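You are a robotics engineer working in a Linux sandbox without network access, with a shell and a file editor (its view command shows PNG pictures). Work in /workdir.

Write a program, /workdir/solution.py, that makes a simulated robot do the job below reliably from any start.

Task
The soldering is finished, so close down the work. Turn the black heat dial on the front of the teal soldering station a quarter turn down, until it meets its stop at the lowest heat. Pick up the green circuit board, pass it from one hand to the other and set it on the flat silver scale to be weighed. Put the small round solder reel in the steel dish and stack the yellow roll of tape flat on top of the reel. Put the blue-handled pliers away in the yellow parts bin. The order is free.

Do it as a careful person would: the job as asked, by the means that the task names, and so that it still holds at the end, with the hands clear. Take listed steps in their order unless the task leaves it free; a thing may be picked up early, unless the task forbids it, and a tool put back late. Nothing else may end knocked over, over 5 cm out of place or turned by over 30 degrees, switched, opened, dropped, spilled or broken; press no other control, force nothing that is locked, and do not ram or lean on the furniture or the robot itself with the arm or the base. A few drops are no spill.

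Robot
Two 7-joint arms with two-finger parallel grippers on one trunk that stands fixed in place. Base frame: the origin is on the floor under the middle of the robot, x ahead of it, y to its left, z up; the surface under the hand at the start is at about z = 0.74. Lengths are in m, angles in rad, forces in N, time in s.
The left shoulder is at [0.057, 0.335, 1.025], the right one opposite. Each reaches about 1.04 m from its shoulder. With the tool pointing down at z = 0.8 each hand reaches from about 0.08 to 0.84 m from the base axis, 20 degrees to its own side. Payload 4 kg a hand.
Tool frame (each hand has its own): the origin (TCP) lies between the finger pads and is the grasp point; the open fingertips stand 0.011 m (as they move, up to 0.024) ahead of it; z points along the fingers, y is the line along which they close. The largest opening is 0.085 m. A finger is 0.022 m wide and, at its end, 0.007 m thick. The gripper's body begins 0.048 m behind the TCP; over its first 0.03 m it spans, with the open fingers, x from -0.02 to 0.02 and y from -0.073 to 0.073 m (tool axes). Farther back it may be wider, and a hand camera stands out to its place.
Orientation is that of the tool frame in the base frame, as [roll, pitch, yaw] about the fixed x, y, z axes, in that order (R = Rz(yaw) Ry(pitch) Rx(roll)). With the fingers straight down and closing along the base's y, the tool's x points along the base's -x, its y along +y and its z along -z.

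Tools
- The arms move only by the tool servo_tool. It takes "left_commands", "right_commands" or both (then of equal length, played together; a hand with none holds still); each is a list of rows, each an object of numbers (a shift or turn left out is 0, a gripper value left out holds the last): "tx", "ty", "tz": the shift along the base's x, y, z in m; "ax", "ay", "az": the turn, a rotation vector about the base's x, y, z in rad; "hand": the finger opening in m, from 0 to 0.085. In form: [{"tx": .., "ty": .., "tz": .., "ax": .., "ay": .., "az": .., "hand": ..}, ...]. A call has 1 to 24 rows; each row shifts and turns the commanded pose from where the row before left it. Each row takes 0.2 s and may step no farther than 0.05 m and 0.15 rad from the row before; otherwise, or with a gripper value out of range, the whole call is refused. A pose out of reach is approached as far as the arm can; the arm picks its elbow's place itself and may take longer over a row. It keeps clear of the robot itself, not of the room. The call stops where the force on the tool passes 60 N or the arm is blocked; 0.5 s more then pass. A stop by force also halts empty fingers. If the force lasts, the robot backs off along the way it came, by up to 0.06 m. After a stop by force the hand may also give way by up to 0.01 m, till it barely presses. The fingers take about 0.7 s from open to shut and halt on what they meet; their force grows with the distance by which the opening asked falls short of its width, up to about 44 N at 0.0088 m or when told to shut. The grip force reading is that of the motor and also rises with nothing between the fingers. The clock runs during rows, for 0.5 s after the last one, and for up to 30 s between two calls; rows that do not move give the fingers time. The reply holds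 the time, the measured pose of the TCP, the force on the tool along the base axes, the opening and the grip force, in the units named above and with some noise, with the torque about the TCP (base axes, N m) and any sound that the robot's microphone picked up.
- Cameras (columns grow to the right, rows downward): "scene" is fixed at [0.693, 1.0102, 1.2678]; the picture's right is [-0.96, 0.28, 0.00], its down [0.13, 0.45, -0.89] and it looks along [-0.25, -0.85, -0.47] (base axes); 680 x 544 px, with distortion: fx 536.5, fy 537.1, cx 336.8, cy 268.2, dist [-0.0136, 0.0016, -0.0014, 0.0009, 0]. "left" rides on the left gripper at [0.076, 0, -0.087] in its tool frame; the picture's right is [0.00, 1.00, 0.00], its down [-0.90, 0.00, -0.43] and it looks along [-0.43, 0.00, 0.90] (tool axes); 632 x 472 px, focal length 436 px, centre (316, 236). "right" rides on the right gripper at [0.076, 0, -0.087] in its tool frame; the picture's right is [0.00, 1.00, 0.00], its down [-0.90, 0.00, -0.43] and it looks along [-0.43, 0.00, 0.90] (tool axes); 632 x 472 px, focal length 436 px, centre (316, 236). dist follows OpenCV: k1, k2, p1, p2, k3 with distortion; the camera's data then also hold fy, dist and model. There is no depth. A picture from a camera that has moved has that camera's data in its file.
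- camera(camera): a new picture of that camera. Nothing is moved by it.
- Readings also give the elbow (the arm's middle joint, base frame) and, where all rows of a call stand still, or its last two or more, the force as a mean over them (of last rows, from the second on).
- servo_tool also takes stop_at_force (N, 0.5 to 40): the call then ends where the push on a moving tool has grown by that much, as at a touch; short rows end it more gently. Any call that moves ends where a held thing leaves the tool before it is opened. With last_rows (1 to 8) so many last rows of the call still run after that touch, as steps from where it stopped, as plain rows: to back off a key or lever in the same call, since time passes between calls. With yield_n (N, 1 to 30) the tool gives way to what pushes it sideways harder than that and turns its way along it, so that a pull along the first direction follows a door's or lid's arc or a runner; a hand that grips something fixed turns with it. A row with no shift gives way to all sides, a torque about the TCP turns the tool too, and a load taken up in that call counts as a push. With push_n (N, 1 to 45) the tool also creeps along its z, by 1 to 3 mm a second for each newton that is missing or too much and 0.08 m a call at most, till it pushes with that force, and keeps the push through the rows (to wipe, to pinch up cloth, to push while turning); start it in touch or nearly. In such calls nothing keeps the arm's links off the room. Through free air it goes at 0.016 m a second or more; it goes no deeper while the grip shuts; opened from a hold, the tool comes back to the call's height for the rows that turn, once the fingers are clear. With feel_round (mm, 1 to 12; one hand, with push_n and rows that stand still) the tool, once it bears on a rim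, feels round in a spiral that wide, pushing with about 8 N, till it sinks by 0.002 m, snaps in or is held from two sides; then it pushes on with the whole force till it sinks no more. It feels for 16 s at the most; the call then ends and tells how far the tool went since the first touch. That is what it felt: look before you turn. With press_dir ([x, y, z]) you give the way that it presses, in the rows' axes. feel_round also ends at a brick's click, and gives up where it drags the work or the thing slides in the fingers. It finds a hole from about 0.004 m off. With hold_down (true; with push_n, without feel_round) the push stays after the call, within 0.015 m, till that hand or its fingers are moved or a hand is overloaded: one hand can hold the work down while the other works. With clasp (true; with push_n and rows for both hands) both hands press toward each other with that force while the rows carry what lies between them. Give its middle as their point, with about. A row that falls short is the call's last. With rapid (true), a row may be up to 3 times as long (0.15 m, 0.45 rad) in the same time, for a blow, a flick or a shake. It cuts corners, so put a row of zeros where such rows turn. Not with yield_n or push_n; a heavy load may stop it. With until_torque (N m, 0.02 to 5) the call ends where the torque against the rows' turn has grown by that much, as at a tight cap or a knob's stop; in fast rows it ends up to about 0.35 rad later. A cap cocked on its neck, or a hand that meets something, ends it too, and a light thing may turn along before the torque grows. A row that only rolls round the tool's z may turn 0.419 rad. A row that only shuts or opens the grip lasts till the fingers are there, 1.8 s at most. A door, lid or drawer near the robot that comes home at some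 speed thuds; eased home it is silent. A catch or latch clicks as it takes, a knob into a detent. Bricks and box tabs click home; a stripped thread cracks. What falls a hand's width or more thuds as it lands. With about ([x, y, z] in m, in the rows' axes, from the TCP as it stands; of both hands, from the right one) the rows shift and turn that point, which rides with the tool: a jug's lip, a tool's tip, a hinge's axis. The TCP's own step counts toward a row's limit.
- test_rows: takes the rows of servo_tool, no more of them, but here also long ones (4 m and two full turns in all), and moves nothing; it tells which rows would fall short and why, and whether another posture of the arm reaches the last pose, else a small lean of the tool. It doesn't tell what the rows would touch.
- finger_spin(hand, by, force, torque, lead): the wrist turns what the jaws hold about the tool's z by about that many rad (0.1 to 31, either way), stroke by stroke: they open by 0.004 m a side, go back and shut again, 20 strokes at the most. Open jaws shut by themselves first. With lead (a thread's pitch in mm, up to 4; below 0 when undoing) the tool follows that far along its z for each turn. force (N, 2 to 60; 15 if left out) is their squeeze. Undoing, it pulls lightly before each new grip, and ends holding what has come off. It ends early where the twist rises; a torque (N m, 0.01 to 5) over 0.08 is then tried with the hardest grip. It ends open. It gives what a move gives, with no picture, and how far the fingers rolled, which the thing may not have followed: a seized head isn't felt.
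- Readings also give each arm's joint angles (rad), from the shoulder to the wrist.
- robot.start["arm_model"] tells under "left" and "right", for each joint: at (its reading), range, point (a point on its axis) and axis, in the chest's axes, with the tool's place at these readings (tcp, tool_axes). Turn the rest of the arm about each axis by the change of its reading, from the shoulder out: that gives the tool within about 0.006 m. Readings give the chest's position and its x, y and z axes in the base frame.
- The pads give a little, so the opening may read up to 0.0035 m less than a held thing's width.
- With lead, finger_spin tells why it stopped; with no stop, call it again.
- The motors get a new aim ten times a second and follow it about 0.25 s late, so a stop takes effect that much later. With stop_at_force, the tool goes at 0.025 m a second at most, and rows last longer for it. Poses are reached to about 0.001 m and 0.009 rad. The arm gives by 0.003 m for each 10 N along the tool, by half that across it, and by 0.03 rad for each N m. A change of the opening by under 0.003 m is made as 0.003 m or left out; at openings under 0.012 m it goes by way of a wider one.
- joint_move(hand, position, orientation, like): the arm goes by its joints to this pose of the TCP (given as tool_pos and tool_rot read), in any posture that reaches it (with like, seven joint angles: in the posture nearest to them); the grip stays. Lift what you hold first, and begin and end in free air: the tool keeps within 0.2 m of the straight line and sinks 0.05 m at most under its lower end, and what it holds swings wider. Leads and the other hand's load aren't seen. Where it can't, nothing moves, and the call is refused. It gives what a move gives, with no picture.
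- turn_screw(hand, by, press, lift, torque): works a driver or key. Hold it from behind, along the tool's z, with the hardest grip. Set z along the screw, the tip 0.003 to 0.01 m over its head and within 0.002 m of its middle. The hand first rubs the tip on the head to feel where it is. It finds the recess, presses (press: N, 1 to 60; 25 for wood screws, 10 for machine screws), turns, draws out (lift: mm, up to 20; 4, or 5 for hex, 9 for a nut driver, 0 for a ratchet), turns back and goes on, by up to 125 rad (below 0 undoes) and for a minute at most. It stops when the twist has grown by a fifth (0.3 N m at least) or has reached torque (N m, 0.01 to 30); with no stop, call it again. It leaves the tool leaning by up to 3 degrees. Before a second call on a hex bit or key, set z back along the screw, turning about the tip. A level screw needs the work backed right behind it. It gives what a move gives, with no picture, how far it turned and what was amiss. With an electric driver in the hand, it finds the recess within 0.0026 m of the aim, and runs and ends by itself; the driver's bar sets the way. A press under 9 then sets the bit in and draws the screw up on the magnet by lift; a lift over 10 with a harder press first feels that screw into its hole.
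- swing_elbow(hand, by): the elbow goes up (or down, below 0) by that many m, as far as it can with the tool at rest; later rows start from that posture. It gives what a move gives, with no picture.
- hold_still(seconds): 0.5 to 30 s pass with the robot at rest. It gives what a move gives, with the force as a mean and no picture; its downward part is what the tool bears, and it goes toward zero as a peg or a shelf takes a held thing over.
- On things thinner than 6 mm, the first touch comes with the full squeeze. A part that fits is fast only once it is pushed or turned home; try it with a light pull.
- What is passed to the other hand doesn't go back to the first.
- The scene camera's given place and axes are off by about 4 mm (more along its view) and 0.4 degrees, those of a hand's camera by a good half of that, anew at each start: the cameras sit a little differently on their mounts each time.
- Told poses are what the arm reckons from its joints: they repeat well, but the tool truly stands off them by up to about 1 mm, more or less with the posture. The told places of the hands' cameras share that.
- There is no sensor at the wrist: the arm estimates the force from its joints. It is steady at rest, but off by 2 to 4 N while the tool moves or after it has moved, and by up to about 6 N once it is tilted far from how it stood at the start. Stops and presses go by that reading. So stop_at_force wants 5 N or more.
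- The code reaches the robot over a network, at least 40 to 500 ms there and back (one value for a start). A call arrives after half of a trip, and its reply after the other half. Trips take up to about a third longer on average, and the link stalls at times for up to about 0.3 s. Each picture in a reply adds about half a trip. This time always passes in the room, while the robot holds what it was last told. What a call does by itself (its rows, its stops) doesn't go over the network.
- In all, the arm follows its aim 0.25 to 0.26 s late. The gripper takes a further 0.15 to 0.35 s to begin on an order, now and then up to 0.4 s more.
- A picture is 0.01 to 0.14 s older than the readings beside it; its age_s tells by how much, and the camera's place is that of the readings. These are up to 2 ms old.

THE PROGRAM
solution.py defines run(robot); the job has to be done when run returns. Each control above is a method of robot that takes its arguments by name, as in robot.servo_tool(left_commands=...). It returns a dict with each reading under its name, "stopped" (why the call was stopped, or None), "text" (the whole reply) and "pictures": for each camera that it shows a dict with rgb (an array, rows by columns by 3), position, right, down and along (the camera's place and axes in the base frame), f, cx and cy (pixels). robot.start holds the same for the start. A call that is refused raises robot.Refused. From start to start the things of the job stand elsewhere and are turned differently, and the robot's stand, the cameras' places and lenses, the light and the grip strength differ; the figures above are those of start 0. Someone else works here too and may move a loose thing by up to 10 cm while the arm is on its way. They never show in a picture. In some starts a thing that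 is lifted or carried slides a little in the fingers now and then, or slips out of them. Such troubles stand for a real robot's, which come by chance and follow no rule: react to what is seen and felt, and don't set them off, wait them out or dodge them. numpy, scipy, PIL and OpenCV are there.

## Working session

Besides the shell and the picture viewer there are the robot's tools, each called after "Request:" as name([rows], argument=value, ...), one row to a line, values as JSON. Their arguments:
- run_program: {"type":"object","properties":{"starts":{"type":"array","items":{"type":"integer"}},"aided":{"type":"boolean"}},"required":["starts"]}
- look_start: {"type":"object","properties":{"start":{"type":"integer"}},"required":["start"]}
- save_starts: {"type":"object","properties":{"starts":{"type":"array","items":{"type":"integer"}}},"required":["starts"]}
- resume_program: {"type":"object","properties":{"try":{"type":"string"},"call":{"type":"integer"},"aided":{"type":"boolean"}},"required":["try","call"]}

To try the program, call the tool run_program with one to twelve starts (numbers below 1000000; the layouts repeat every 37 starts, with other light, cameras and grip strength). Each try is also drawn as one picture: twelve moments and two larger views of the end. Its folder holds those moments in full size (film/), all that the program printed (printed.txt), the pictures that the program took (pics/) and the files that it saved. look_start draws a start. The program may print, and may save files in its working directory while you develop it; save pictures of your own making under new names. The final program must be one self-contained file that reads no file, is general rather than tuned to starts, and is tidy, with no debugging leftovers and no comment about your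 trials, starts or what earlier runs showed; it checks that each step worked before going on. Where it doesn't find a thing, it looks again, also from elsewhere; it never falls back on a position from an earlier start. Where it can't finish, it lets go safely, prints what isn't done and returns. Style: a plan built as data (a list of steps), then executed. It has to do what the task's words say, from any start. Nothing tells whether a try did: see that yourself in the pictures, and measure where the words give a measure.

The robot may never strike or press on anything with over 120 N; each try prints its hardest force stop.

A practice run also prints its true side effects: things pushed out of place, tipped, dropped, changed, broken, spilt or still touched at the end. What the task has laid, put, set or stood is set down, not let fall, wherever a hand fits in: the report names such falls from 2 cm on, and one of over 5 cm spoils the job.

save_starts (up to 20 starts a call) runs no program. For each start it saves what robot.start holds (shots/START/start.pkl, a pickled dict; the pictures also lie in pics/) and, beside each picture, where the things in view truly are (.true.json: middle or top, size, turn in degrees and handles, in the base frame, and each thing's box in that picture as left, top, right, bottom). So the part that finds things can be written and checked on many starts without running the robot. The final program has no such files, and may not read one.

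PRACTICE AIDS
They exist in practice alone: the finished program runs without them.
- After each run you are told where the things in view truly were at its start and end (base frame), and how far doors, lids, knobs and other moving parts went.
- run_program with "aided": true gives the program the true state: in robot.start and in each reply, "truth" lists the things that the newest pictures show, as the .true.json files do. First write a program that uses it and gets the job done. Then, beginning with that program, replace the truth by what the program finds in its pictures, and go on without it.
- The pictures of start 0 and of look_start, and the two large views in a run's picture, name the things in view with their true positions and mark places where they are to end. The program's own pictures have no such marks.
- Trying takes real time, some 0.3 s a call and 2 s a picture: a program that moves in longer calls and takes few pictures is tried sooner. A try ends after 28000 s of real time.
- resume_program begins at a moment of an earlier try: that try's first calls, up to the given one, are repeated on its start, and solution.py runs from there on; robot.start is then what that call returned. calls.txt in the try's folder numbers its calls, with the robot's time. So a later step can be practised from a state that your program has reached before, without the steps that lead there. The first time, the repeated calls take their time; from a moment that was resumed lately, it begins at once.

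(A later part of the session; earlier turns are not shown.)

```bash
cd /workdir/dev; cat p5_bench.py
```

```text
# ------------------------------------------------------------- what is known of the bench

BENCH_MIDDLE = np.array([0.55, 0.0, BENCH])
BENCH_RADIUS = 0.75

# Places from which a hand surveys the bench: x, y and yaw toward the arm's own side, z, tilt
LOOKOUTS = ((0.41, 0.14, -180, 1.14, 17), (0.41, 0.42, -130, 1.14, 17), (0.62, 0.22, 0, 1.12, 42))
MORE_LOOKOUTS = ((0.56, 0.0, 0, 1.1, 20), (0.4, 0.0, -120, 1.05, 20), (0.6, 0.42, 20, 1.1, 25))


def hand_points(opening):
    """Points all over a hand, in the tool frame."""
    share = np.linspace(0, 1, 5)[:, None, None, None]
    cloud = [(part[:, None] * share + part * (1 - share)).reshape(-1, 3)
             for part in finger_parts(opening)]
    return np.unique(np.round(np.vstack(cloud + [HAND_BODY]) / 0.002), axis=0) * 0.002


def outside(thing, frame, points):
    """How far points lie outside a thing's ground plan; negative within it."""
    local = frame.local(points)
    if not thing.period:
        return np.hypot(local[..., 0], local[..., 1]) - thing.radius
    return (abs(local[..., :2]) - abs(thing.body[:, :2]).max(0)).max(-1)


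class Bench:
    def __init__(self, robot):
        self.link = Link(robot)
        self.left, self.right = self.arms = Arm(self.link, "left", 1), Arm(self.link, "right", -1)
        self.places = {}        # thing -> its frame when it was last seen
        self.forms = {}         # thing -> the shape that it had then
        self.views = []
        self.misses = []        # tool poses at which a grip went wrong
        self.board_passed = False

    def other(self, arm):
        return self.right if arm is self.left else self.left

    def holder(self, thing):
        return next((arm for arm in self.arms if arm.load is thing), None)

    def opening_for(self, thing):
        return min(self.forms[thing].width + FINGER_ROOM, FULLY_OPEN)

    def take_turn(self, arm):
        """Make room for an arm, and undo its twist."""
        if not self.other(arm).load:
            self.other(arm).park()
        if arm.twisted and not arm.load:
            arm.park()

    def within(self, container, points, inset=0.0):
        if container not in self.places or self.holder(container):
            return np.zeros(np.shape(points)[:-1], bool)
        return outside(container, self.places[container], points) < -inset

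    def ground(self, thing, spots):
        """The level at which a thing would stand on these spots."""
        level = np.full(spots.shape[:-1], BENCH)
        if thing.width:
            for support, height in ((SCALE, SCALE.height), (DISH, DISH_FLOOR), (BIN, BIN_FLOOR)):
                level = np.where(self.within(support, spots), BENCH + height, level)
        if thing is TAPE and REEL in self.places:
            level = np.where(self.within(REEL, spots), self.places[REEL].pos[2] + REEL.height, level)
        return level

    def clearance(self, points, ignore=(), hollow=False):
        """The least distance from the points to the things whose places are known."""
        least = 1.0
        for thing, frame in self.places.items():
            if thing not in ignore and not self.holder(thing):
                side = outside(thing, frame, points)
                above = points[..., 2] - frame.pos[2] - thing.height
                if hollow and thing is BIN:
                    side = np.maximum(side, -side - 0.003)
                elif hollow and thing is DISH:
                    side = np.maximum(side, 0.4 * above - side - 0.002)
                least = min(least, np.maximum(side, above).min())
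        return least

    def clutter(self, points):
        """For each point, whether all views that show it show something other than the bench."""
        taken = np.ones(points.shape[:-1])
        for view in self.views:
            pixels = view.pixels(points)
            bare = view.read(view.clear, pixels) * (1 - view.read(view.tint("clutter"), pixels))
            taken = np.minimum(taken, 1 - bare)
        return taken

    # ---- looking

    def look(self, arm):
        view = arm.look()
        if arm.load:
            self.measure_hold(arm, view)
            view.hide(arm.carried.place(arm.load.body), 6)
        self.views = self.views[-9:] + [view]
        return view

    def measure_hold(self, arm, view):
        """See how the thing lies in the fingers; it can only slide and pivot between the pads."""
        thing, tool, believed = arm.load, arm.tool, arm.carried
        closing = tool.rot[:, 1]
        ways = np.vstack([shifts(np.cross(closing, UP), UP), turns(closing)])
        freedom = np.vstack([ways * np.c_[[0.005, 0.005, 0.1]], 0.001 * shifts(closing)])
        if thing.period:
            freedom = np.vstack([freedom, 0.02 * turns(UP)])
        pads = tool.pos + 0.012 * tool.rot[:, 2]
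        twists = box(steps(0.018, 0.003), steps(0.015, 0.003), steps(0.6, 0.1)) @ ways
        sighting = preferring(
            view.best_fit(thing, believed.pick(None), freedom, 0.2),
            lambda: view.best_fit(thing, believed.nudged(twists, pads), freedom, 0.2))
        if sighting:
            arm.hold = tool.relative(sighting.frame)
        return sighting

    def note(self, thing, frame, form=None):
        """Remember where a thing is; unless it clearly does not, it stands on what is under it."""
        self.forms[thing] = form or thing
        known = self.places.get(thing, frame).yaw
        yaw = known + wrap(frame.yaw - known, thing.period) if thing.period else 0.0
        standing = upright([*frame.pos[:2], self.ground(thing, frame.pos)], yaw)
        tumbled = frame.slant > deg(8) or abs(frame.pos[2] - standing.pos[2]) > 0.007
        self.places[thing] = frame if thing.width and tumbled else standing

    def lies_flat(self, thing):
        frame = self.places[thing]
        return frame.slant < deg(8) and abs(frame.pos[2] - self.ground(thing, frame.pos)) < 0.007

    def sight(self, view, thing, radius=0.14):
        """Look for a thing in a view, at and around its last place."""
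        known = self.places[thing]
        sighting = preferring(
            view.best_fit(thing, known.pick(None), sliding(thing), 0.18),
            lambda: view.find(thing, known.pos, radius, partial(self.ground, thing), 0.45))
        if isinstance(view, Stereo):
            sighting = preferring(sighting, lambda: view.find_tumbled(thing, known.pos, radius, 0.45))
        if sighting:
            self.note(thing, sighting.frame, sighting.form)
        return sighting

    def scan(self, views, thing):
        """The best sighting of a thing anywhere on the bench; it is noted if it is sure."""
        ground = partial(self.ground, thing)
        sightings = [view.find(thing, BENCH_MIDDLE, BENCH_RADIUS, ground, 0.65) for view in views]
        best = best_of(s for s in sightings if s and s.sure and s.seen > 0.6)
        if best:
            self.note(thing, best.frame, best.form)
        return best or best_of(sightings)

    def go_to_lookout(self, arm, lookout):
        x, y, yaw, z, tilt = lookout
        arm.roam(Pose(np.array([x, y * arm.side, z]), deg(yaw * arm.side), deg(tilt)))

    def first_survey(self):
        raw = {arm: [arm.raw_view(self.link.robot.start)] for arm in self.arms}
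        for lookout, arm in product(LOOKOUTS, self.arms):
            self.go_to_lookout(arm, lookout)
            raw[arm].append(arm.raw_view())
        for arm, views in raw.items():
            arm.mount = mount_error(views)
            self.views += [arm.adjust(view, FULLY_OPEN) for view in views]
        for thing in THINGS:
            self.scan(self.views, thing)

    def search(self, thing):
        """Look all over the bench for a thing, and then closely at what might be it."""
        hints = []
        self.places.pop(thing, None)
        for lookouts in (LOOKOUTS, MORE_LOOKOUTS):
            for arm, lookout in product([arm for arm in self.arms if not arm.load], lookouts):
                self.take_turn(arm)
                self.go_to_lookout(arm, lookout)
                hints.append(self.scan([self.look(arm)], thing))
                if thing in self.places:
                    return
            for _ in range(2):
                hint = best_of(hints)
                if hint:
                    self.note(thing, hint.frame)
                    if self.examine(thing):
                        return
                    del self.places[thing]
                    hints = [h for h in hints if h and apart(h.frame.pos, hint.frame.pos) > 0.06]
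        raise Trouble(f"the {thing.name} cannot be found")

    def view_from_above(self, point, distance, best_tilt, swing):
        """Bring a camera to look down at a point; an arm that holds something keeps it level."""
        aim = np.array([0.076, 0, -0.087]) + distance * np.array([-0.33, 0, 0.944])
        options = []
        for arm in [arm for arm in self.arms if arm.load] or self.arms:
            yaws = [arm.pose.yaw + swing, *(bearing(point - arm.shoulder) + steps(2.4, 0.8))]
            tilts = [arm.pose.tilt] if arm.load else deg([20, 5, -10, 35, 50])
            for yaw, tilt in product(yaws, tilts):
                pose = arm.unwound(tool_with(aim, point, yaw, tilt))
                cost = (arm.strain(pose) + 0.2 * abs(pose.yaw - yaws[0]) + 2 * abs(tilt - best_tilt)
                        + 0.3 * apart(point, arm.shoulder) + np.linalg.norm(pose.pos - arm.tool.pos))
                options.append((cost, arm, pose))
        arm, pose = self.choose(options, Arm.route, "a place to look from")
        arm.roam(pose)
        return self.look(arm)

    def choose(self, options, way, what):
        """The cheapest (cost, arm, pose, ...) whose way the arm can follow."""
        for cost, arm, *poses in sorted(options, key=lambda option: option[0])[:30]:
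            if np.isfinite(cost):
                self.take_turn(arm)
                if arm.can_follow(way(arm, *poses)):
                    return arm, poses[0]
        raise OutOfReach(f"no arm can reach {what}")

    def examine(self, thing):
        """Look for a thing from two sides of its last place; whether it is thereabouts."""
        place, views = self.places[thing].pos, []
        for distance, tilt, swing in ((0.25, deg(20), 0.0), (0.29, deg(-10), 0.8)):
            views.append(self.view_from_above(place, distance + thing.radius, tilt, swing))
            if not thing.width and self.sight(views[-1], thing, 0.2):
                return True
        if not thing.width:
            return False
        for support in (SCALE, DISH, BIN):
            if self.within(support, place, -0.03):
                self.sight(views[0], support)
        return any(self.sight(view, thing, 0.2) for view in (Stereo(views), *views[::-1]))

    def locate(self, thing):
        if thing not in self.places or not self.examine(thing):
            self.search(thing)

    def place_of(self, thing):
        if thing not in self.places:
            self.search(thing)
        return self.places[thing]
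```

```bash
cd /workdir/dev; cat p6_tasks.py
```

```text
# --------------------------------------------------------------------------- picking and placing

CARRY_LEVEL = BENCH + 0.05      # a carried thing's underside clears the small parts on the bench
TIP_CLEARANCE = 0.0025          # of the fingertips over the level on which a thing stands
PLIERS_GRIP = -0.005            # along the pliers, near their centre of weight
GIVER_GRIP, TAKER_GRIP = 0.019, 0.009   # to either side of the board's middle
TAKER_TILT, TAKER_STANDOFF = deg(55), 0.12
PAN_OFFSET = 0.015              # the scale's display and key lie along its near edge


def grip_pose(thing, spot, yaw, tilt=0.0, roll=0.0):
    """Fingertips just clear of the ground, with the pads on both sides of a spot of the thing."""
    rise = TIP_CLEARANCE + 0.011 * abs(np.sin(tilt)) + (thing.width / 2 + 0.008) * abs(np.sin(roll))
    tip = spot + rise * UP + (0.0095 - rise) * np.tan(tilt) * heading(yaw)
    return tool_with(tip_reach(thing.width) * UP, tip, yaw, tilt, roll)


def grips(bench, thing, to_pass):
    """Ways to take a thing where it lies, each with a cost."""
    frame = bench.places[thing]
    if thing is BOARD:
        sides = [(end, GIVER_GRIP * to_pass * heading(end)) for end in (0, np.pi)]
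        leans = product(deg([0, -10, -20, -30] + [15, 30] * (not to_pass)), deg([0, -4, 4]))
    elif thing is PLIERS:
        sides = [(end, PLIERS_GRIP * X) for end in (0, np.pi)]
        leans = product(deg([0, -8, 8, -16, 16]), deg([0, -5, 5]))
    else:
        sides = [(yaw, np.zeros(3)) for yaw in deg(np.arange(0, 360, 15))]
        leans = product(deg([0, -12, 12, -24, 24]), [0.0])
    fingers = np.vstack(finger_parts(bench.opening_for(thing)))
    for (yaw, spot), (tilt, roll) in product(sides, leans):
        tool = frame.carry(grip_pose(thing, spot, yaw, tilt, roll).frame)
        lift = max(0.0, BENCH + 0.001 - tool.place(fingers)[:, 2].min())
        pose = pose_of(tool).shifted(lift * UP)
        yield 3 * abs(tilt) + abs(pose.tilt) + 20 * abs(roll) + 5 * abs(pose.roll) + 200 * lift, pose


def crowding(bench, thing, poses):
    """For each grip, how much the hand would be in the way of other things."""
    opening = bench.opening_for(thing)
    hand, tip = hand_points(opening), tip_reach(opening)
    across = steps(0.013, 0.0065)
    pads = box(across, opening / 2 + np.array([0.002, 0.007, 0.012, 0.017]), tip - np.r_[0.004, 0.016])
    links = box(across, opening / 2 + np.array([0.022, 0.034]), (tip - 0.036,))
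    probes = np.vstack([pads, links, pads * MIRROR, links * MIRROR])
    place = bench.places[thing].pos
    ignored = [thing] + [under for under in (SCALE, REEL) if bench.within(under, place)]
    for pose in poses:
        points = pose.frame.place(hand)
        room = bench.clearance(points[points[:, 2] > place[2] + 0.008], ignored, hollow=True)
        misses = sum(apart(missed.pos, pose.pos) < 0.015 and abs(wrap(missed.yaw - pose.yaw)) < 0.4
                     for missed in bench.misses)
        cost = 8 * bench.clutter(pose.frame.place(probes)).mean() + 3 * misses
        yield cost + 12 * ramp(room, 0.012, -0.004) ** 2 if room > -0.006 else np.inf


def plan_grip(bench, thing, arms, onward, to_pass):
    """The best arm and grip. onward(arm, hold) lists (cost, pose) for where the thing goes next."""
    options, goals = [], {}
    for (cost, pose), arm in product(list(grips(bench, thing, to_pass)), arms):
        pose = arm.unwound(pose)
        cost += arm.effort(pose) + apart(pose.pos, arm.shoulder)
        if np.isfinite(cost + arm.strain(pose.shifted(0.05 * UP))):
            options.append([cost, arm, pose])
    options = sorted(options, key=lambda option: option[0])[:120]
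    for option, crowd in zip(options, crowding(bench, thing, [pose for *_, pose in options])):
        _, arm, grip = option
        hold = grip.frame.relative(bench.places[thing])
        key = arm, *np.round(hold.rot if thing.period else hold.rot[:, 2], 2).flat
        if key not in goals:
            goals[key] = min(onward(arm, hold), key=lambda choice: choice[0])
        option[0] += crowd + goals[key][0]
        option.append(goals[key][1])

    def way(arm, grip, goal):
        return arm.route(grip) + [arm.within_reach(pose.shifted(0.05 * UP)) for pose in (grip, goal)]
    return bench.choose(options, way, f"the {thing.name}")


def following(pose, before, after):
    """A pose that has moved along with a thing."""
    spin = wrap(after.yaw - before.yaw)
    return replace(pose, pos=after.pos + turn(spin * UP) @ (pose.pos - before.pos), yaw=pose.yaw + spin)


def has_moved(before, after, distance, angle):
    return apart(before.pos, after.pos) > distance or abs(wrap(after.yaw - before.yaw)) > angle


def close_in(bench, arm, thing, grip):
    """Bring the open fingers down around a thing, looking at it on the way; whether they are."""
    upward = bench.places[thing].rot[:, 2]
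    for height in (0.1, 0.035):
        before = bench.places[thing]
        above = grip.shifted(0.035 * upward + (height - 0.035) * UP)
        arm.travel(arm.within_reach(above), bench.opening_for(thing))
        if not bench.sight(bench.look(arm), thing):
            bench.locate(thing)
            return False
        if has_moved(before, bench.places[thing], 0.012, 0.15):
            return False
        grip = following(grip, before, bench.places[thing])
    arm.move(grip.shifted(0.028 * upward), opening=bench.opening_for(thing))
    short = arm.creep(grip, 0.005)
    before = bench.places[thing]
    bench.sight(bench.look(arm), thing)
    moved = has_moved(before, bench.places[thing], 0.005, 0.1)
    if moved or short > (0.005 if bench.lies_flat(thing) else 0.009):
        arm.move(arm.within_reach(grip.shifted(0.06 * upward)), pace=0.5)
        if not moved:
            bench.misses.append(grip)
            bench.locate(thing)
        return False
    if short > 0.002:
        arm.move(arm.pose.shifted(0.002 * upward))
    return True


def pick_up(bench, thing, arms, onward, to_pass=False):
    bench.place_of(thing)
    for _ in range(5):
        arm, grip = plan_grip(bench, thing, arms, onward, to_pass)
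        if close_in(bench, arm, thing, grip):
            grasp(arm, thing, bench.places[thing])
            return arm
    raise Trouble(f"the fingers do not get around the {thing.name}")


def grasp(arm, thing, frame):
    """Close the fingers on a thing and check by their opening that they have it."""
    wide = arm.opening
    arm.set_fingers(thing.width - SQUEEZE)
    if abs(arm.opening - thing.width) > 0.006:
        found = arm.opening
        arm.set_fingers(wide)
        raise Trouble(f"the fingers closed to {found * 1000:.0f} mm on the {thing.name}")
    hold = arm.tool.relative(frame)
    arm.load, arm.hold = thing, Frame(hold.pos * [1, 0, 1], hold.rot)


def holding_at(arm, hold, spot, yaw, roll=0.0):
    """The pose that holds a thing level, with its underside at the spot."""
    tilt, level_roll = lean(hold.rot[:, 2])
    return arm.unwound(tool_with(hold.pos, spot, yaw, tilt, level_roll + roll))


def carry_way(bench, arm, goal):
    """Up, across and to the goal's place, no higher than needed to clear what is on the bench."""
    load = arm.hold.place(arm.load.body)
    points = np.vstack([hand_points(arm.opening), load])
    here = arm.pose
    level = [pose.pos[2] + CARRY_LEVEL - pose.frame.place(load)[:, 2].min() for pose in (here, goal)]
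    for height in max(*level, goal.pos[2]) + np.arange(0, 0.2, 0.005):
        ends = [arm.within_reach(pose.at_height(height)) for pose in (here, goal)]
        poses = ends[:1] + arm.line(*ends, 0.02, 0.2)
        if bench.clearance(np.vstack([pose.frame.place(points) for pose in poses])) > 0.009:
            break
    return ends


def way_to_rest(bench, arm, rest):
    return carry_way(bench, arm, rest) + [rest]


def carry(bench, arm, goal):
    arm.move(*carry_way(bench, arm, goal))


def rest_poses(bench, support, arm, hold, yaws=None):
    """Ways to set a held thing on its support, each with a cost."""
    frame = bench.places[support]
    spot = frame.pos + {DISH: DISH_FLOOR, BIN: BIN_FLOOR}.get(support, support.height) * UP
    if support is BIN:
        for end, roll in product((0, np.pi), deg([0, -4, 4])):
            pose = holding_at(arm, hold, spot, frame.yaw + end, roll)
            knuckles = frame.local(pose.frame.place(-0.075 * UP[None])[0])
            yield arm.effort(pose) + 25 * abs(roll), pose.shifted(-knuckles[1] * frame.rot[:, 1])
        return
    if support is SCALE:
        spot += PAN_OFFSET * heading(frame.yaw) * np.sign(np.cos(frame.yaw))
    for yaw in yaws or bearing(spot - arm.shoulder) + deg(np.arange(-180, 180, 30)):
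        pose = holding_at(arm, hold, spot, yaw)
        yield arm.effort(pose) + 0.4 * abs(arm.spin(pose)), pose


def set_down(bench, arm, support):
    """Carry the arm's load to its support, see that this is still there, and set the load on it."""
    for _ in range(4):
        before = bench.place_of(support)
        options = [(cost, arm, pose) for cost, pose in rest_poses(bench, support, arm, arm.hold)]
        _, rest = bench.choose(options, partial(way_to_rest, bench), f"the {support.name}")
        back = {DISH: 0.04, REEL: 0.05, SCALE: 0.08}.get(support, 0.0)
        carry(bench, arm, rest.shifted(0.04 * UP - back * heading(rest.yaw)))
        if not bench.sight(bench.look(arm), support):
            bench.locate(support)
            bench.take_turn(arm)
            carry(bench, arm, rest.shifted(0.04 * UP))
        if not has_moved(before, bench.places[support], 0.012, 0.08):
            break
    else:
        raise Trouble(f"the {support.name} does not stay where it was seen")
    poses = [pose for _, pose in rest_poses(bench, support, arm, arm.hold, [rest.yaw])]
    lower(bench, arm, min(poses, key=rest.turn_to), 0.115 if support is BIN else 0.034)


def lower(bench, arm, rest, feel_from, early=0.012):
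    """Bring the load down till it rests, at most so much early; let go and lift the hand clear."""
    thing, beyond = arm.load, 0.01
    over = arm.within_reach(rest.at_height(max(arm.tool.pos[2], rest.pos[2] + feel_from)))
    arm.move(over)
    arm.move(rest.shifted(feel_from * UP), pace=0.6)
    short = arm.creep(rest.shifted(-beyond * UP), beyond + 0.003, 6.0, 0.003)
    if not 0.002 < short < beyond + early:
        arm.move(over, pace=0.6)
        raise Trouble(f"the {thing.name} did not come to rest at the expected height")
    arm.load = None
    bench.note(thing, arm.carried)
    arm.set_fingers(arm.opening + (0.01 if thing is PLIERS else FINGER_ROOM))
    arm.move(arm.within_reach(arm.pose.shifted(0.1 * UP)), pace=0.5)


def put(bench, thing, support, arms=None):
    bench.place_of(support)
    arm = bench.holder(thing) or pick_up(bench, thing, arms or bench.arms,
                                         partial(rest_poses, bench, support))
    set_down(bench, arm, support)


def free_spots(bench, spots, radius):
    """The cost of each spot as a place over which to hold or set a thing."""
    ring = np.vstack([circle(share * radius, 0.002, 12) for share in (0.3, 0.65, 1.0)])
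    points = spots[:, None] + ring
    near = [ramp(bench.clearance(around), 0.01, -0.01) for around in points]
    return 5 * bench.clutter(points).mean(1) + 3 * np.array(near)


def bench_poses(bench, arm, hold, thing, middle):
    """Ways to set a held thing on a free part of the bench near a place, each with a cost."""
    spots = box(np.arange(0.3, 0.72, 0.03), np.arange(-0.45, 0.46, 0.03), (BENCH,))
    spots = spots[np.argsort(apart(spots, middle))[:150]]
    costs = 4 * free_spots(bench, spots, max(thing.radius + 0.015, 0.06)) + 3 * apart(spots, middle)
    for best, spin in product(np.argsort(costs)[:25], steps(1.6, 0.8)):
        pose = holding_at(arm, hold, spots[best], bearing(spots[best] - arm.shoulder) + spin)
        yield costs[best] + arm.effort(pose), pose


def put_aside(bench, arm, middle=None):
    """Set the arm's load down on the bench, by default near to where the hand is."""
    poses = bench_poses(bench, arm, arm.hold, arm.load, arm.tool.pos if middle is None else middle)
    options = [(cost, arm, pose) for cost, pose in poses]
    _, rest = bench.choose(options, partial(way_to_rest, bench), "a free spot")
    carry(bench, arm, rest)
    lower(bench, arm, rest, 0.045, early=0.04)


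# ------------------------------------------------------------------------------------ handing over

def taking_pose(giver_pose, board):
    """The pose in which the other hand takes the free end of the board."""
    along = board.rot[:, 0] * np.sign(board.rot[:, 0] @ heading(giver_pose.yaw))
    tip = giver_pose.pos + tip_reach(BOARD.width) * giver_pose.frame.rot[:, 2]
    given = (tip - board.pos) @ along
    spot = board.pos + along * min(-TAKER_GRIP, given - GIVER_GRIP - TAKER_GRIP)
    return grip_pose(BOARD, spot, giver_pose.yaw, TAKER_TILT)


def offer_poses(bench, giver, hold):
    """Ways to hold the board out to the other hand, low over a free spot, each with a cost."""
    taker = bench.other(giver)
    spots = box(np.arange(0.48, 0.69, 0.04), np.arange(-0.2, 0.13, 0.04), (BENCH,))
    costs = free_spots(bench, spots, 0.07) + 2 * apart(spots, bench.places[SCALE].pos)
    for (spot, cost), yaw in product(zip(spots, costs), deg([45, 60, 75])):
        pose = holding_at(giver, hold, spot + (CARRY_LEVEL - BENCH) * UP, giver.side * yaw)
        taking = taker.unwound(taking_pose(pose, pose.frame.carry(hold)))
        standoff = taking.shifted(-TAKER_STANDOFF * taking.frame.rot[:, 2])
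        cost += giver.strain(pose) + sum(map(taker.strain, (taking, standoff)))
        cost += 10 * ramp(bench.clearance(taking.frame.place(HAND_BODY)), 0.02, 0.005)
        cost += 3 * sum(apart(missed.pos, pose.pos) < 0.05 for missed in bench.misses)
        yield cost + 0.5 * abs(yaw - deg(60)), pose


def hand_over(bench, giver):
    """The taking hand comes in aslant, looks at the board and grips it before the other lets go."""
    taker = bench.other(giver)
    options = [(cost + apart(pose.pos, giver.tool.pos), giver, pose)
               for cost, pose in offer_poses(bench, giver, giver.hold)]
    _, offer = bench.choose(options, partial(carry_way, bench), "a place to pass the board")
    carry(bench, giver, offer)
    board = offer.frame.carry(giver.hold).pos
    bench.look(giver)
    giver.move(holding_at(giver, giver.hold, board, offer.yaw))

    taking = taker.unwound(taking_pose(giver.pose, giver.carried))
    back = -taking.frame.rot[:, 2]
    if not taker.can_follow(taker.route(taking.shifted(TAKER_STANDOFF * back)) + [taking]):
        bench.misses.append(offer)
        raise Trouble("the other hand cannot reach the board")
    taker.travel(taking.shifted(TAKER_STANDOFF * back), BOARD.width + FINGER_ROOM)
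    try:
        taker.move(taking.shifted(0.045 * back))
        giver.check_load()
        bench.measure_hold(giver, taker.look())
        taking = taker.unwound(taking_pose(giver.pose, giver.carried))
        taker.move(taking.shifted(0.035 * back))
        if taker.creep(taking, 0.004, 8.0) > 0.004:
            raise Trouble("the taking hand met something on its way to the board")
        giver.check_load()
        grasp(taker, BOARD, giver.carried)
    except Trouble:
        taker.move(taker.pose.shifted(0.08 * back))
        raise
    giver.load = None
    giver.set_fingers(BOARD.width + FINGER_ROOM)
    bench.board_passed = taker.opening > BOARD.width - 0.006
    giver.move(giver.pose.shifted(0.05 * UP + 0.015 * heading(offer.yaw)), pace=0.5)
    giver.move(giver.within_reach(giver.pose.shifted(0.06 * UP + 0.06 * heading(offer.yaw))))
    giver.park()
    taker.check_load()


def fetch_board(bench, giver):
    """Pick the board up to pass it; if it lies out of reach, the other hand brings it nearer."""
    pick = partial(pick_up, bench, BOARD, [giver], partial(offer_poses, bench), to_pass=True)
    try:
        pick()
    except OutOfReach:
        onward = partial(bench_poses, bench, thing=BOARD, middle=BENCH_MIDDLE)
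        put_aside(bench, pick_up(bench, BOARD, bench.arms, onward), BENCH_MIDDLE)
        pick()


def weigh_board(bench):
    """The board is passed to the hand on the scale's side, which sets it down."""
    taker = bench.left if bench.place_of(SCALE).pos[1] > 0 else bench.right
    if not bench.board_passed:
        if taker.load:
            put_aside(bench, taker, BENCH_MIDDLE)
        if not bench.holder(BOARD):
            fetch_board(bench, bench.other(taker))
        hand_over(bench, bench.other(taker))
    put(bench, BOARD, SCALE, [taker])


# --------------------------------------------------------------------------------------- the dial
# The dial's frame lies where its axis meets the panel, with x into the station and z up.
# Its angles count clockwise from straight up, as the robot sees them.

DIAL_ON_STATION = np.array([-0.061, -0.02, 0.048])
DIAL_LENGTH, DIAL_WIDTH = 0.0145, 0.0225
LOWEST_HEAT = deg(-100)
DIAL_TILT = deg(55)
STROKE, OVERRUN = deg(34), deg(10)
FIGURES = np.array([(0, -0.0214 * np.sin(a), 0.0214 * np.cos(a)) for a in deg([-100, 0, 100])])


def white_marks(view, frame, spots):
    """How much brighter than the black around them these spots of the panel or dial are."""
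    value = np.exp(view.read(view.colour, view.pixels(frame.place(spots)))[..., 2])
    return np.maximum(value - np.median(value) - 0.15, 0)


def find_dial(view, rough):
    """The dial's frame from the three figures printed around it; None if they do not show."""
    across, upward = steps(0.0066, 0.0003), steps(0.003, 0.0003)
    patch = box((0,), across, upward)
    tries = box((0,), steps(0.009, 0.001), steps(0.012, 0.001))
    spots = tries[:, None, None] + FIGURES[:, None] + patch[::3]
    shift = tries[white_marks(view, rough, spots).mean(2).prod(1).argmax()]
    rows, targets = [[0, 0, 0.2, 0], [0, 0, 0, 0.0005]], [0.2 * rough.pos[2], 0]
    for figure in FIGURES:
        middle = figure + shift
        for _ in range(3):
            white = white_marks(view, rough, middle + patch * [1, 1.1, 1.3])
            if white.mean() < 0.02:
                return None
            middle = white @ (middle + patch * [1, 1.1, 1.3]) / white.sum()
        ray = rough.place(middle[None])[0] - view.camera.pos
        beside = np.eye(3) - np.outer(ray, ray) / (ray @ ray)
        rows += list(np.c_[beside, beside @ np.cross(UP, rough.rot @ figure)])
        targets += list(beside @ (view.camera.pos - rough.rot @ figure))
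    (*pos, spin), misfit, *_ = np.linalg.lstsq(np.array(rows), np.array(targets), rcond=None)
    return upright(pos, rough.yaw + spin) if misfit[0] < 0.002 ** 2 else None


def pointer_angle(view, dial):
    """The angle of the white line on the dial's face; None if it does not show."""
    face = box((-DIAL_LENGTH,), steps(0.012, 0.0003), steps(0.012, 0.0003))
    face = face[np.hypot(*face[:, 1:].T) < 0.0105]
    white = white_marks(view, dial, face)
    if white.max() < 0.15:
        return None
    white = np.maximum(white - 0.3 * white.max(), 0)
    middle = white @ face[:, 1:] / white.sum()
    line = np.linalg.eigh(np.cov(face[:, 1:].T, aweights=white))[1][:, 1]
    y, z = line * np.sign(line @ middle)
    return float(np.arctan2(-y, z))


def dial_grip(dial):
    """Fingers slanting down onto the dial's sides, their upper corners just off the panel."""
    tip = dial.place(np.array([[-0.0025 - 0.011 * np.cos(DIAL_TILT), 0, -0.002]]))[0]
    return tool_with(tip_reach(DIAL_WIDTH) * UP, tip, dial.yaw, DIAL_TILT)


def read_dial(bench):
    """Bring a hand in front of the dial; that arm, the dial's frame and its angle."""
    for back, aside in ((0.045, 0.0), (0.06, 0.012), (0.04, -0.01)):
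        station = bench.place_of(STATION)
        station = upright(station.pos, wrap(station.yaw - bearing(station.pos), np.pi) + bearing(station.pos))
        rough = Frame(station.place(DIAL_ON_STATION[None])[0], station.rot)
        grip = dial_grip(rough)
        front = grip.shifted(-back * grip.frame.rot[:, 2] + aside * rough.rot[:, 1])
        options = [(arm.strain(front) + apart(arm.shoulder, front.pos), arm, front) for arm in bench.arms]
        arm, front = bench.choose(options, Arm.route, "the dial")
        arm.travel(front, 0.04)
        view = bench.look(arm)
        dial = find_dial(view, rough)
        angle = dial and pointer_angle(view, dial)
        if angle is not None:
            return arm, dial, angle
        bench.locate(STATION)
    raise Trouble("the heat dial cannot be made out")


def dial_stroke(dial, start, end, step):
    """The poses of a hand that turns about the dial's axis from one angle to another."""
    grip, axis = dial_grip(dial), turns(dial.rot[:, 0])[0]
    return [pose_of(grip.frame.nudged(angle * axis, dial.pos), grip.yaw)
            for angle in np.linspace(start, end, int(abs(end - start) / step) + 2)]


def turn_dial_down(bench):
    """Turn it in short strokes, with a grip light enough to slip when the dial meets its stop."""
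    arm, dial, angle = read_dial(bench)
    total = max(angle - LOWEST_HEAT, 0) + OVERRUN
    count = int(np.ceil(total / STROKE))
    grip, loose = dial_grip(dial), DIAL_WIDTH + 0.011

    def follow(poses):
        if arm.play(poses):
            raise Trouble("the hand was stopped while turning the dial")

    try:
        arm.move(grip.shifted(-0.025 * grip.frame.rot[:, 2]), opening=loose)
        if arm.creep(grip, 0.004, 8.0) > 0.004:
            raise Trouble("the fingers met something on their way to the dial")
        for stroke in range(count):
            before = arm.tool
            arm.set_fingers(DIAL_WIDTH - 0.0037)
            if abs(arm.opening - DIAL_WIDTH + 0.0008) > 0.002:
                raise Trouble("the fingers did not close on the dial")
            # Closing draws the hand toward the dial's true middle; rows go on from the last aim.
            aim = dial_grip(dial)
            dial = Frame(dial.pos + before.local(arm.tool.pos)[1] * before.rot[:, 1], dial.rot)
            follow([aim] + dial_stroke(dial, 0, -total / count, 0.04))
            arm.set_fingers(loose)
            if stroke < count - 1:
                follow(dial_stroke(dial, -total / count, 0, 0.1))
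    finally:
        if arm.opening < loose - 0.004:
            arm.set_fingers(loose)
        arm.move(arm.pose.shifted(-0.04 * arm.tool.rot[:, 2]), pace=0.4)


# -------------------------------------------------------------------------------------- checks

def dial_is_down(bench):
    return bool(abs(read_dial(bench)[2] - LOWEST_HEAT) < deg(3.5))


def rests_in(bench, thing, support, inset):
    """Look whether a thing lies at least this far within its support's outline."""
    bench.locate(support)
    bench.locate(thing)
    return bool(bench.within(support, bench.places[thing].pos, inset))


def pliers_are_in_bin(bench):
    return rests_in(bench, PLIERS, BIN, 0.02) and bench.places[PLIERS].pos[2] < BENCH + 0.04


def board_is_on_scale(bench):
    return bench.board_passed and rests_in(bench, BOARD, SCALE, 0.05) and bench.lies_flat(BOARD)


def tape_covers_reel(bench):
    """Whether the tape was last seen lying flat and squarely on the reel."""
    return (TAPE in bench.places and bench.within(REEL, bench.places[TAPE].pos, REEL.radius - 0.007)
            and bench.lies_flat(TAPE))


def tape_is_stacked(bench):
    return rests_in(bench, TAPE, DISH, 0.035) and tape_covers_reel(bench)


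def reel_was_in_dish(bench):
    return REEL in bench.places and bench.within(DISH, bench.places[REEL].pos)


def reel_is_in_dish(bench):
    if tape_covers_reel(bench) and tape_is_stacked(bench):
        return True
    return rests_in(bench, REEL, DISH, 0.048) and bench.lies_flat(REEL)


# -------------------------------------------------------------------------------------- the plan

class Step(NamedTuple):
    name: str
    action: Callable            # these three take the bench
    check: Callable
    ready: Callable = None      # what has to hold before the step can begin


PLAN = [
    Step("turn the heat dial down to its stop", turn_dial_down, dial_is_down),
    Step("put the pliers in the parts bin", partial(put, thing=PLIERS, support=BIN),
         pliers_are_in_bin),
    Step("put the solder reel in the dish", partial(put, thing=REEL, support=DISH), reel_is_in_dish),
    Step("pass the circuit board to the other hand and set it on the scale", weigh_board,
         board_is_on_scale),
    Step("stack the tape on the reel", partial(put, thing=TAPE, support=REEL), tape_is_stacked,
         ready=reel_was_in_dish),
]
TRIES = 6


def attempt(bench, name, action):
    """Run an action or a check; False if it says no or meets trouble, which is printed."""
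    try:
        result = action(bench)
    except Trouble as trouble:
        print(f"{name}: {trouble}")
        if isinstance(trouble, Dropped):
            bench.note(trouble.thing, upright([*trouble.where[:2], BENCH]))
            attempt(bench, name, partial(Bench.locate, thing=trouble.thing))
        return False
    return result is None or bool(result)


def free_hands(bench):
    for arm in bench.arms:
        if arm.load:
            put_aside(bench, arm)


def park_hands(bench):
    for arm in bench.arms:
        arm.park()


def carry_out(bench, step):
    """Whether the step got done. After every second failure a held thing is put down."""
    if step.ready and not step.ready(bench):
        return False
    for tried in range(TRIES):
        if attempt(bench, step.name, step.action) and attempt(bench, step.name, step.check):
            return True
        if tried % 2:
            attempt(bench, step.name, free_hands)
    return False


def run(robot):
    bench = Bench(robot)
    attempt(bench, "look over the bench", Bench.first_survey)
    for step in PLAN:
        carry_out(bench, step)
    undone = [step.name for step in PLAN
              if not (attempt(bench, step.name, step.check) or carry_out(bench, step))]
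    attempt(bench, "free the hands", free_hands)
    attempt(bench, "clear the hands", park_hands)
    print("Not done: " + "; ".join(undone) if undone else "All steps are done.")
```

```bash
cd /workdir/dev; cat p9_dev.py; echo ------; cat x2.py; echo -----; cat sc1.py; echo -----; cat rp.py; echo ----; cat ed.py; cat d2.py; ls ../runs | tail -20; cat ../runs/015_start18/log.txt | tail -60
```

```text
# ---- DEV ONLY
import pickle, time, traceback
np.set_printoptions(precision=1,suppress=True,linewidth=200)
_LOG=open('log.txt','w'); _REC=[]; _T={}; _B=[]
NAMES={REEL:'solder reel',TAPE:'insulating tape',BOARD:'servo power board',PLIERS:'pliers',DISH:'dish',BIN:'yellow parts bin',SCALE:'bench scale pan',STATION:'soldering heat dial'}
def log(*a): print(*a,file=_LOG,flush=True)
def true_frame(th,T):
    t=T.get(NAMES[th])
    if t is None: return None
    c=np.array(t.get('centre',t.get('top')),float); yaw=np.radians(t.get('yaw',0))
    if 'foot_top_z' in t and th is not BIN: c[2]-=th.height/2
    else: c[2]=BENCH
    if th is PLIERS: c+=0.0078*heading(yaw+np.pi/2)
    if th is SCALE: c[0]-=0.018; yaw=0
    if th is STATION: c+=[0.068,0.02,0]
    if th is BIN: yaw+=np.pi
    return upright(c,yaw)
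def cmp(th,fr):
    tf=true_frame(th,_T)
    if tf is None: return ''
    return f"err {(fr.pos-tf.pos)*1000} yaw {np.degrees(wrap(fr.yaw-tf.yaw,th.period)) if th.period else 0:.1f} slant {np.degrees(fr.slant):.0f}/{_T[NAMES[th]].get('tilt')}"
def sg(s): return 'None' if s is None else f"c{s.colour:.2f} e{s.edges:.2f} s{s.seen:.2f} @{np.round(s.frame.pos*1000).astype(int)}"
_call=Link.call; _N=[0]
def call(self,tool,**a):
    r=_call(self,tool,**a); _N[0]+=1
    if tool=='camera':
        for t in r.get('truth',[]): _T[t['name']]=t
        b=_B[0]; arm=b.left if a['camera']=='left' else b.right
        _REC.append(dict(n=_N[0],arm=arm.name,tool=tuple(arm.tool),opening=arm.opening,mount=arm.mount,wood=arm.wood,truth=dict(_T),load=arm.load and arm.load.name,hold=arm.hold and tuple(arm.hold),places={k.name:tuple(v) for k,v in b.places.items()}))
        log(f"#{_N[0]} camera {arm.name}")
    elif tool=='test_rows':
        if 'fall short' in r['text']: log(f"#{_N[0]} test",r['text'][:230])
    else:
        h='left' if 'left_commands' in a else 'right'; h=a.get('hand',h); rows=a.get(h+'_commands',[])
        R=Rotation.from_euler('xyz',r[h+'_tool_rot']).as_matrix()
        log(f"#{_N[0]} t{r['time']} {tool[:5]} {h[0]} n{len(rows)} {'G' if 'stop_at_force' in a else ''} {np.round(np.array(r[h+'_tool_pos'])*1000,1)} y{np.degrees(bearing(R[:,0])):.0f} t{np.degrees(lean(R[2])[0]):.0f} w{r[h+'_grip_width']*1000:.1f} g{r[h+'_gripper_force']:.0f} F{np.round(r[h+'_wrist_force']).astype(int)} q{np.round(np.degrees(r[h+'_joint angles'])).astype(int)}",(r['stopped'] or '')[:70],*[f'{k}:{v}' for k,v in r.items() if 'sound' in k or 'heard' in k])
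    return r
Link.call=call
def hook(cls,name,after):
    f=getattr(cls,name)
    def g(self,*a,**k):
        r=f(self,*a,**k); after(self,r,*a); return r
    setattr(cls,name,g)
hook(Bench,'__init__',lambda b,r,robot:(_B.append(b),_T.update({t['name']:t for t in robot.start.get('truth',[])})))
_si=Bench.sight
def si(b,view,th,*a):
    k=b.places[th]; t0=time.process_time(); r=_si(b,view,th,*a)
    log('   sight'+'2'*isinstance(view,Stereo),th.name,sg(r),r and cmp(th,r.frame),'MOVED' if r and apart(k.pos,r.frame.pos)>0.012 else '','TUMBLED' if r and th.width and not b.lies_flat(th) else '',f'{time.process_time()-t0:.0f}s'); return r
Bench.sight=si
_pg=plan_grip
def plan_grip(b,th,*a):
    arm,g=_pg(b,th,*a); pts=g.frame.place(hand_points(b.opening_for(th)))
    log('   grip',th.name,arm.name,np.degrees([g.yaw,g.tilt,g.roll]),'room',round(1000*b.clearance(pts[pts[:,2]>b.places[th].pos[2]+0.008],[th],True)),'crowd',np.round(list(crowding(b,th,[g])),1)); return arm,g
_mh=Bench.measure_hold
def mh(b,arm,view):
    h=arm.hold; r=_mh(b,arm,view)
    log('   hold',arm.load.name,sg(r),r and cmp(arm.load,r.frame),'SLID' if np.linalg.norm(arm.hold.pos-h.pos)>0.005 or abs(lean(arm.hold.rot[:,2])[0]-lean(h.rot[:,2])[0])>0.09 else '',(arm.hold.pos-h.pos)*1000,round(np.degrees(lean(arm.hold.rot[:,2])[0]-lean(h.rot[:,2])[0]))); return r
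Bench.measure_hold=mh
hook(Bench,'scan',lambda b,r,views,t:log('   scan',t.name,sg(r),cmp(t,b.places[t]) if t in b.places else 'MISSING'))
_rd=read_dial
def read_dial(b):
    arm,d,a=_rd(b); t=_T.get('soldering heat dial')
    log('   dial',round(np.degrees(a),1),t and (t['now'],(d.pos-t['pivot'])*1000),round(np.degrees(d.yaw),1),'mount',arm.mount*1000); return arm,d,a
_print=print
def print(*a,**k):
    _print(*a,**k)
    if 'file' not in k: _print('>>>',*a,file=_LOG,flush=True)
_run=run
def run(robot):
    try: _run(robot)
    except BaseException:
        log(traceback.format_exc()); raise
    finally:
        log('cpu',time.process_time()); pickle.dump(_REC,open('rec.pkl','wb'))
------

def stage(b,thing,spot,yaw=None,arms=None,height=None):
    """dev: let a thing fall at a spot"""
    def go(b):
        arm=b.holder(thing) or pick_up(b,thing,arms or b.arms,lambda arm,hold:[(arm.strain(p),p) for p in [holding_at(arm,hold,spot,bearing(spot-arm.shoulder) if yaw is None else yaw+e) for e in (0,np.pi)]])
        ps=[holding_at(arm,arm.hold,spot,bearing(spot-arm.shoulder) if yaw is None else yaw+e) for e in (0,np.pi)]
        carry(b,arm,min(ps,key=arm.effort))
        where=arm.carried.pos; arm.load=None; arm.set_fingers(0.085); b.link.call('hold_still',seconds=1)
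        log('=== STAGED',thing.name,np.round(where,3)); raise Dropped(thing,where)
    attempt(b,'stage',go)
    t=_T.get(NAMES[thing]); print('staged',thing.name,t and (np.round(t['centre'],3).tolist(),t.get('tilt')),'believed',thing in b.places and (np.round(b.places[thing].pos,3).tolist(),round(np.degrees(b.places[thing].slant))))
def _run(robot):
    b=Bench(robot); b.first_survey()
    for f in SCEN: f(b)
    park_hands(b)
def step(k): return lambda b: print('  ->',PLAN[k].name[:24],carry_out(b,PLAN[k]))
def at(sup,r,ang): return lambda b: b.places[sup].place(r*heading(deg(ang))[None])[0]
def drop(thing,where,**k): return lambda b: stage(b,thing,where(b),**k)
-----
SCEN=[drop(REEL,at(DISH,0.052,40)),step(2),drop(TAPE,at(DISH,0.03,100)),step(4),drop(TAPE,at(DISH,0.042,200)),step(4),drop(TAPE,at(DISH,0.058,300)),step(4)]
-----
"""replay helper: views of a run"""
import glob, pickle, json, os, sys, importlib, numpy as np, cv2
from common import save, grid
import final as F
from final import *
np.set_printoptions(precision=2,suppress=True,linewidth=200)
BY={t.name:t for t in THINGS}
NAMES={REEL:'solder reel',TAPE:'insulating tape',BOARD:'servo power board',PLIERS:'pliers',DISH:'dish',BIN:'yellow parts bin',SCALE:'bench scale pan',STATION:'soldering heat dial'}
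def true_frame(th,T):
    t=T.get(NAMES[th])
    if t is None: return None
    c=np.array(t.get('centre',t.get('top')),float); yaw=np.radians(t.get('yaw',0))
    if 'foot_top_z' in t and th is not BIN: c[2]-=th.height/2
    else: c[2]=BENCH
    if th is PLIERS: c+=0.0078*heading(yaw+np.pi/2)
    if th is SCALE: c[0]-=0.018; yaw=0
    if th is STATION: c+=[0.068,0.02,0]
    if th is BIN: yaw+=np.pi
    return upright(c,yaw)
def rundir(run):
    a,_,b=str(run).partition('_')
    return glob.glob(f'/workdir/runs/{int(a):03d}_start{b or "*"}')[0]
def recs(run):
    d=rundir(run); R=pickle.load(open(d+'/rec.pkl','rb'))
    P=sorted(p for p in glob.glob(d+'/pics/*.png') if not os.path.basename(p).startswith('000'))
    P=P[-len(R):] if R else []
    for r,p in zip(R,P): r['path']=p
    return {r['n']:r for r in R}
def pic(r):
    p=json.load(open(r['path'][:-4]+'.json')); p['rgb']=cv2.imread(r['path'])[:,:,::-1].copy(); return p
def view(r,mask=True):
    p=pic(r); v=View(p,Frame(*r['tool']),r['wood']); v.rgb=p['rgb']
    v.camera=Frame(v.camera.pos+v.camera.rot@r['mount'],v.camera.rot)
    if mask:
        for part in finger_parts(r['opening']): v.hide(v.tool.place(part),3)
    return v
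def draw(v,items,im=None):
    im=v.rgb.copy() if im is None else im
    for th,fr,col in items:
        for l in th.lines: cv2.polylines(im,[(v.pixels(fr.place(l))*16).astype(np.int32)],False,col,1,cv2.LINE_AA,4)
    return im
def label(im,t):
    im=im.copy(); cv2.putText(im,t,(5,16),0,0.55,(255,0,255),2); return im
def tintim(v,n): return (np.dstack([v.tint(n)]*3)*255).astype(np.uint8)
def sg(s): return 'None' if s is None else f"c{s.colour:.2f} e{s.edges:.2f} s{s.seen:.2f} @{np.round(s.frame.pos*1000).astype(int)}"
class FakeArm:
    def __init__(s,r):
        s.tool=Frame(*r['tool']); s.load=BY.get(r['load']); s.hold=r['hold'] and Frame(*r['hold']); s.opening=r['opening']; s.r=r
    carried=Arm.carried
    def look(s): return view(s.r)
def fake(r):
    b=Bench.__new__(Bench); a=FakeArm(r); b.arms=[a]; b.views=[]; b.forms={}; b.places={BY[k]:Frame(*v) for k,v in r['places'].items()}
    return b,a
if __name__=='__main__':
    R=recs(sys.argv[1]); ns=[int(a) for a in sys.argv[2:]]
    save('a.png',grid([label(pic(R[n])['rgb'],f'#{n}') for n in ns],min(len(ns),3 if len(ns)>4 else 2)))
----
def sub(f,a,b):
    s=open(f).read(); assert s.count(a)==1,(f,a,s.count(a)); open(f,'w').write(s.replace(a,b))
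from rp import *
ims=[]
for a in sys.argv[1:]:
    run,n,name=a.split(':'); th=getattr(F,name); r=recs(run)[int(n)]
    b,arm=fake(r); v=b.look(arm); tf=true_frame(th,r['truth'])
    s=v.best_fit(th,Frame(tf.pos[None],tf.rot[None]),sliding(th),0.05)
    print(a,np.round(v.colour_match(th,tf),2), sg(s), [round(float(v.mean_tint(k,tf.place(p))),2) for k,p in th.patches])
    t=tintim(v,th.tint); t[v.clear<1]//=2; t[v.clear<1,0]+=80
    ims+=[label(draw(v,[(th,tf,(255,0,0))]+([(th,s.frame,(0,255,0))] if s else [])),a),t]
save('a.png',cv2.resize(grid(ims,4),None,fx=.7,fy=.7))
011_start2
011_start3
011_start4
011_start7
012_start4
012_start7
013_start10
013_start11
013_start12
013_start13
013_start14
013_start15
013_start16
013_start17
013_start2
013_start3
014_start17
015_start18
015_start19
016_start18
>>> stage: the roll of tape slipped out of the fingers
#267 t622.9 servo l n3  [318.9 -70.2 940.3] y-57 t-12 w85.1 g0 F[-1  0  0] q[ 80  41  44  77 -24  84  21] 
#268 t625.8 servo l n6  [292.3 -30.  913.3] y-57 t20 w85.1 g0 F[0 0 0] q[ 92  17  43 123 -30  27  29] 
#269 camera left
#271 t630.2 servo l n11  [381.6 -79.6 946.2] y-11 t-10 w85.1 g0 F[-2  0  0] q[ 73  45  51  71 -37  88 -13] 
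#272 camera left
   sight steel dish c0.72 e0.84 s0.99 @[359 -50 739] err [-0.8 -0.2 -1.1] yaw 0.0 slant 0/None   0s
   sight2 roll of tape c0.94 e0.98 s1.00 @[319 -67 769] err [-4.9 -1.4  1.1] yaw 0.0 slant 28/28  TUMBLED 2s
>>> staged roll of tape ([0.324, -0.066, 0.777], 28) believed ([0.319, -0.067, 0.769], 28)
>>>   -> stack the tape on the re False
#273 t637.4 servo l n16  [ 420.7  600.4 1100.2] y77 t0 w85.1 g0 F[1 1 0] q[  6  32  77  75 -31  96 -12] 
   grip roll of tape right [132.1  -3.4  26.5] room 11 crowd [2.3]
#275 t642.8 servo r n16  [342.2 -57.6 885.3] y132 t-3 w76.4 g0 F[ 1  0 -1] q[ 25  47 -36  84  21  85  66] 
#276 camera right
   sight roll of tape c0.97 e0.97 s1.00 @[318 -68 769] err [-5.7 -1.9  1.6] yaw 0.0 slant 28/28  TUMBLED 0s
#277 t645.5 servo r n2  [341.8 -54.5 821.1] y132 t-3 w76.4 g0 F[-2 -2  2] q[ 26  52 -36  86  25  78  63] 
#278 camera right
   sight roll of tape c0.94 e0.96 s1.00 @[318 -67 770] err [-5.5 -0.8  2.1] yaw 0.0 slant 28/28  TUMBLED 0s
#279 t647.3 servo r n1  [338.  -55.3 814.9] y132 t-3 w76.4 g0 F[-2 -1  1] q[ 26  53 -36  87  25  77  63] 
#280 t649.5 servo r n7 G [332.  -57.9 802.3] y132 t-3 w76.4 g0 F[ 0 -1  2] q[ 26  53 -35  89  26  74  62] stopped in row 6 (right hand): the force on the tool changed by as muc
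#281 t651.0 servo r n4 G [332.  -57.1 802.9] y132 t-3 w76.4 g0 F[-3  0  0] q[ 26  53 -35  89  25  74  62] stopped in row 3 (right hand): the force on the tool changed by as muc
#282 camera right
   sight roll of tape c0.95 e0.94 s1.00 @[318 -67 770] err [-6.1 -0.9  2. ] yaw 0.0 slant 28/28  TUMBLED 0s
#283 t653.1 servo r n3  [352.6 -51.2 842.9] y132 t-3 w76.4 g0 F[-1  1 -2] q[ 25  52 -36  82  24  82  65] 
#285 t655.2 servo r n3  [352.9 -50.8 940. ] y132 t-3 w76.4 g0 F[ 0 -3 -1] q[ 25  45 -38  76  20  95  68] 
#286 t657.1 servo r n5  [347.5 -99.6 942.4] y132 t19 w85.1 g0 F[ 0 -2 -1] q[-14  29 -54 106   4  58  94] 
#287 camera right
#289 t660.2 servo r n5  [269.  -21.8 976.8] y137 t-10 w85.1 g0 F[-2 -2 -3] q[ 29  21 -46 103  26  69  53] 
#290 camera right
   sight steel dish c0.77 e0.84 s0.97 @[359 -52 739] err [-0.5 -1.7 -0.7] yaw 0.0 slant 0/None   0s
   sight2 roll of tape c0.98 e0.96 s1.00 @[319 -69 769] err [-5.  -2.7  1.3] yaw 0.0 slant 28/28  TUMBLED 0s
   grip roll of tape right [163.   -3.2  18.8] room 9 crowd [2.7]
#292 t664.9 servo r n8  [338.6 -55.8 888.7] y163 t-3 w76.4 g0 F[-2 -1  0] q[ 25  41 -45  94  34  77  82] 
#293 camera right
   sight roll of tape c0.97 e0.96 s1.00 @[318 -68 769] err [-5.6 -1.5  1.6] yaw 0.0 slant 28/28  TUMBLED 0s
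#294 t667.0 servo r n2  [338.2 -54.3 823.2] y163 t-3 w76.4 g0 F[-1  0 -1] q[ 26  47 -42  98  38  69  78] 
#295 camera right
   sight roll of tape c0.97 e0.97 s1.00 @[318 -67 769] err [-6.3 -1.4  1.8] yaw 0.0 slant 28/28  TUMBLED 0s
#296 t668.8 servo r n1  [334.4 -55.7 817.8] y163 t-3 w76.4 g0 F[-2  2  1] q[ 27  47 -41  99  39  68  77] 
#297 t671.3 servo r n8 G [322.6 -60.3 792.8] y163 t-3 w76.4 g0 F[-2  0 -1] q[ 28  49 -40 102  40  64  74] 
#298 camera right
   sight roll of tape c0.98 e0.94 s0.91 @[317 -67 769] err [-6.7 -1.2  1.7] yaw 0.0 slant 28/28  TUMBLED 0s
#299 t673.7 servo r n1  [322.7 -60.2 793. ] y163 t-3 w61.9 g36 F[-2  0  0] q[ 28  49 -40 102  40  65  74] 
#300 t679.5 servo r n24  [367.5 -83.8 832.6] y81 t-17 w61.9 g36 F[-2  1 -3] q[ 28  41 -23  96  21  64  20] 
#301 t683.4 servo r n15  [392.9 -97.9 832.8] y36 t-24 w61.6 g36 F[-1  0  0] q[ 28  46 -12  86   8  73  -7] 
#302 t684.9 servo r n1  [392.6 -97.5 832.9] y35 t-24 w85.1 g0 F[-2  1  0] q[ 28  46 -12  86   8  73  -7] 
#303 t686.8 hold_ r n0  [392.6 -97.6 832.8] y35 t-24 w85.1 g0 F[-2  1  0] q[ 28  46 -12  86   8  73  -7] 
=== STAGED roll of tape [ 0.4 -0.1  0.8]
>>> stage: the roll of tape slipped out of the fingers
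#305 t689.6 servo r n3  [392.5 -97.4 939.7] y35 t-24 w85.1 g0 F[ 0  0 -2] q[ 27  38 -13  80   6  88  -6] 
#306 t693.0 servo r n13  [342.9 -93.3 912. ] y-11 t20 w85.1 g0 F[-2  1 -2] q[ 59  14   5 123  28  38 -87] 
#307 camera right
#309 t698.1 servo r n11  [443.2 -64.2 948.2] y35 t-10 w85.1 g0 F[-1  0 -2] q[ 26  34 -14  80   7  77  -6] 
#310 camera right
   sight steel dish c0.72 e0.91 s0.89 @[357 -51 739] err [-3.1 -0.7 -0.8] yaw 0.0 slant 0/None   0s
   sight2 roll of tape c0.91 e0.98 s1.00 @[370 -78 753] err [-2.4 -0.8 -0. ] yaw 0.0 slant 0/0 MOVED  0s
>>> staged roll of tape ([0.372, -0.077, 0.763], 0) believed ([0.37, -0.078, 0.754], 0)
>>>   -> stack the tape on the re False
#311 t703.8 servo r n13  [ 420.3 -598.2 1100.6] y-36 t-0 w85.1 g0 F[ 0  0 -2] q[-26  19  16  74  -5  88   5] 
cpu 129.040604513
```

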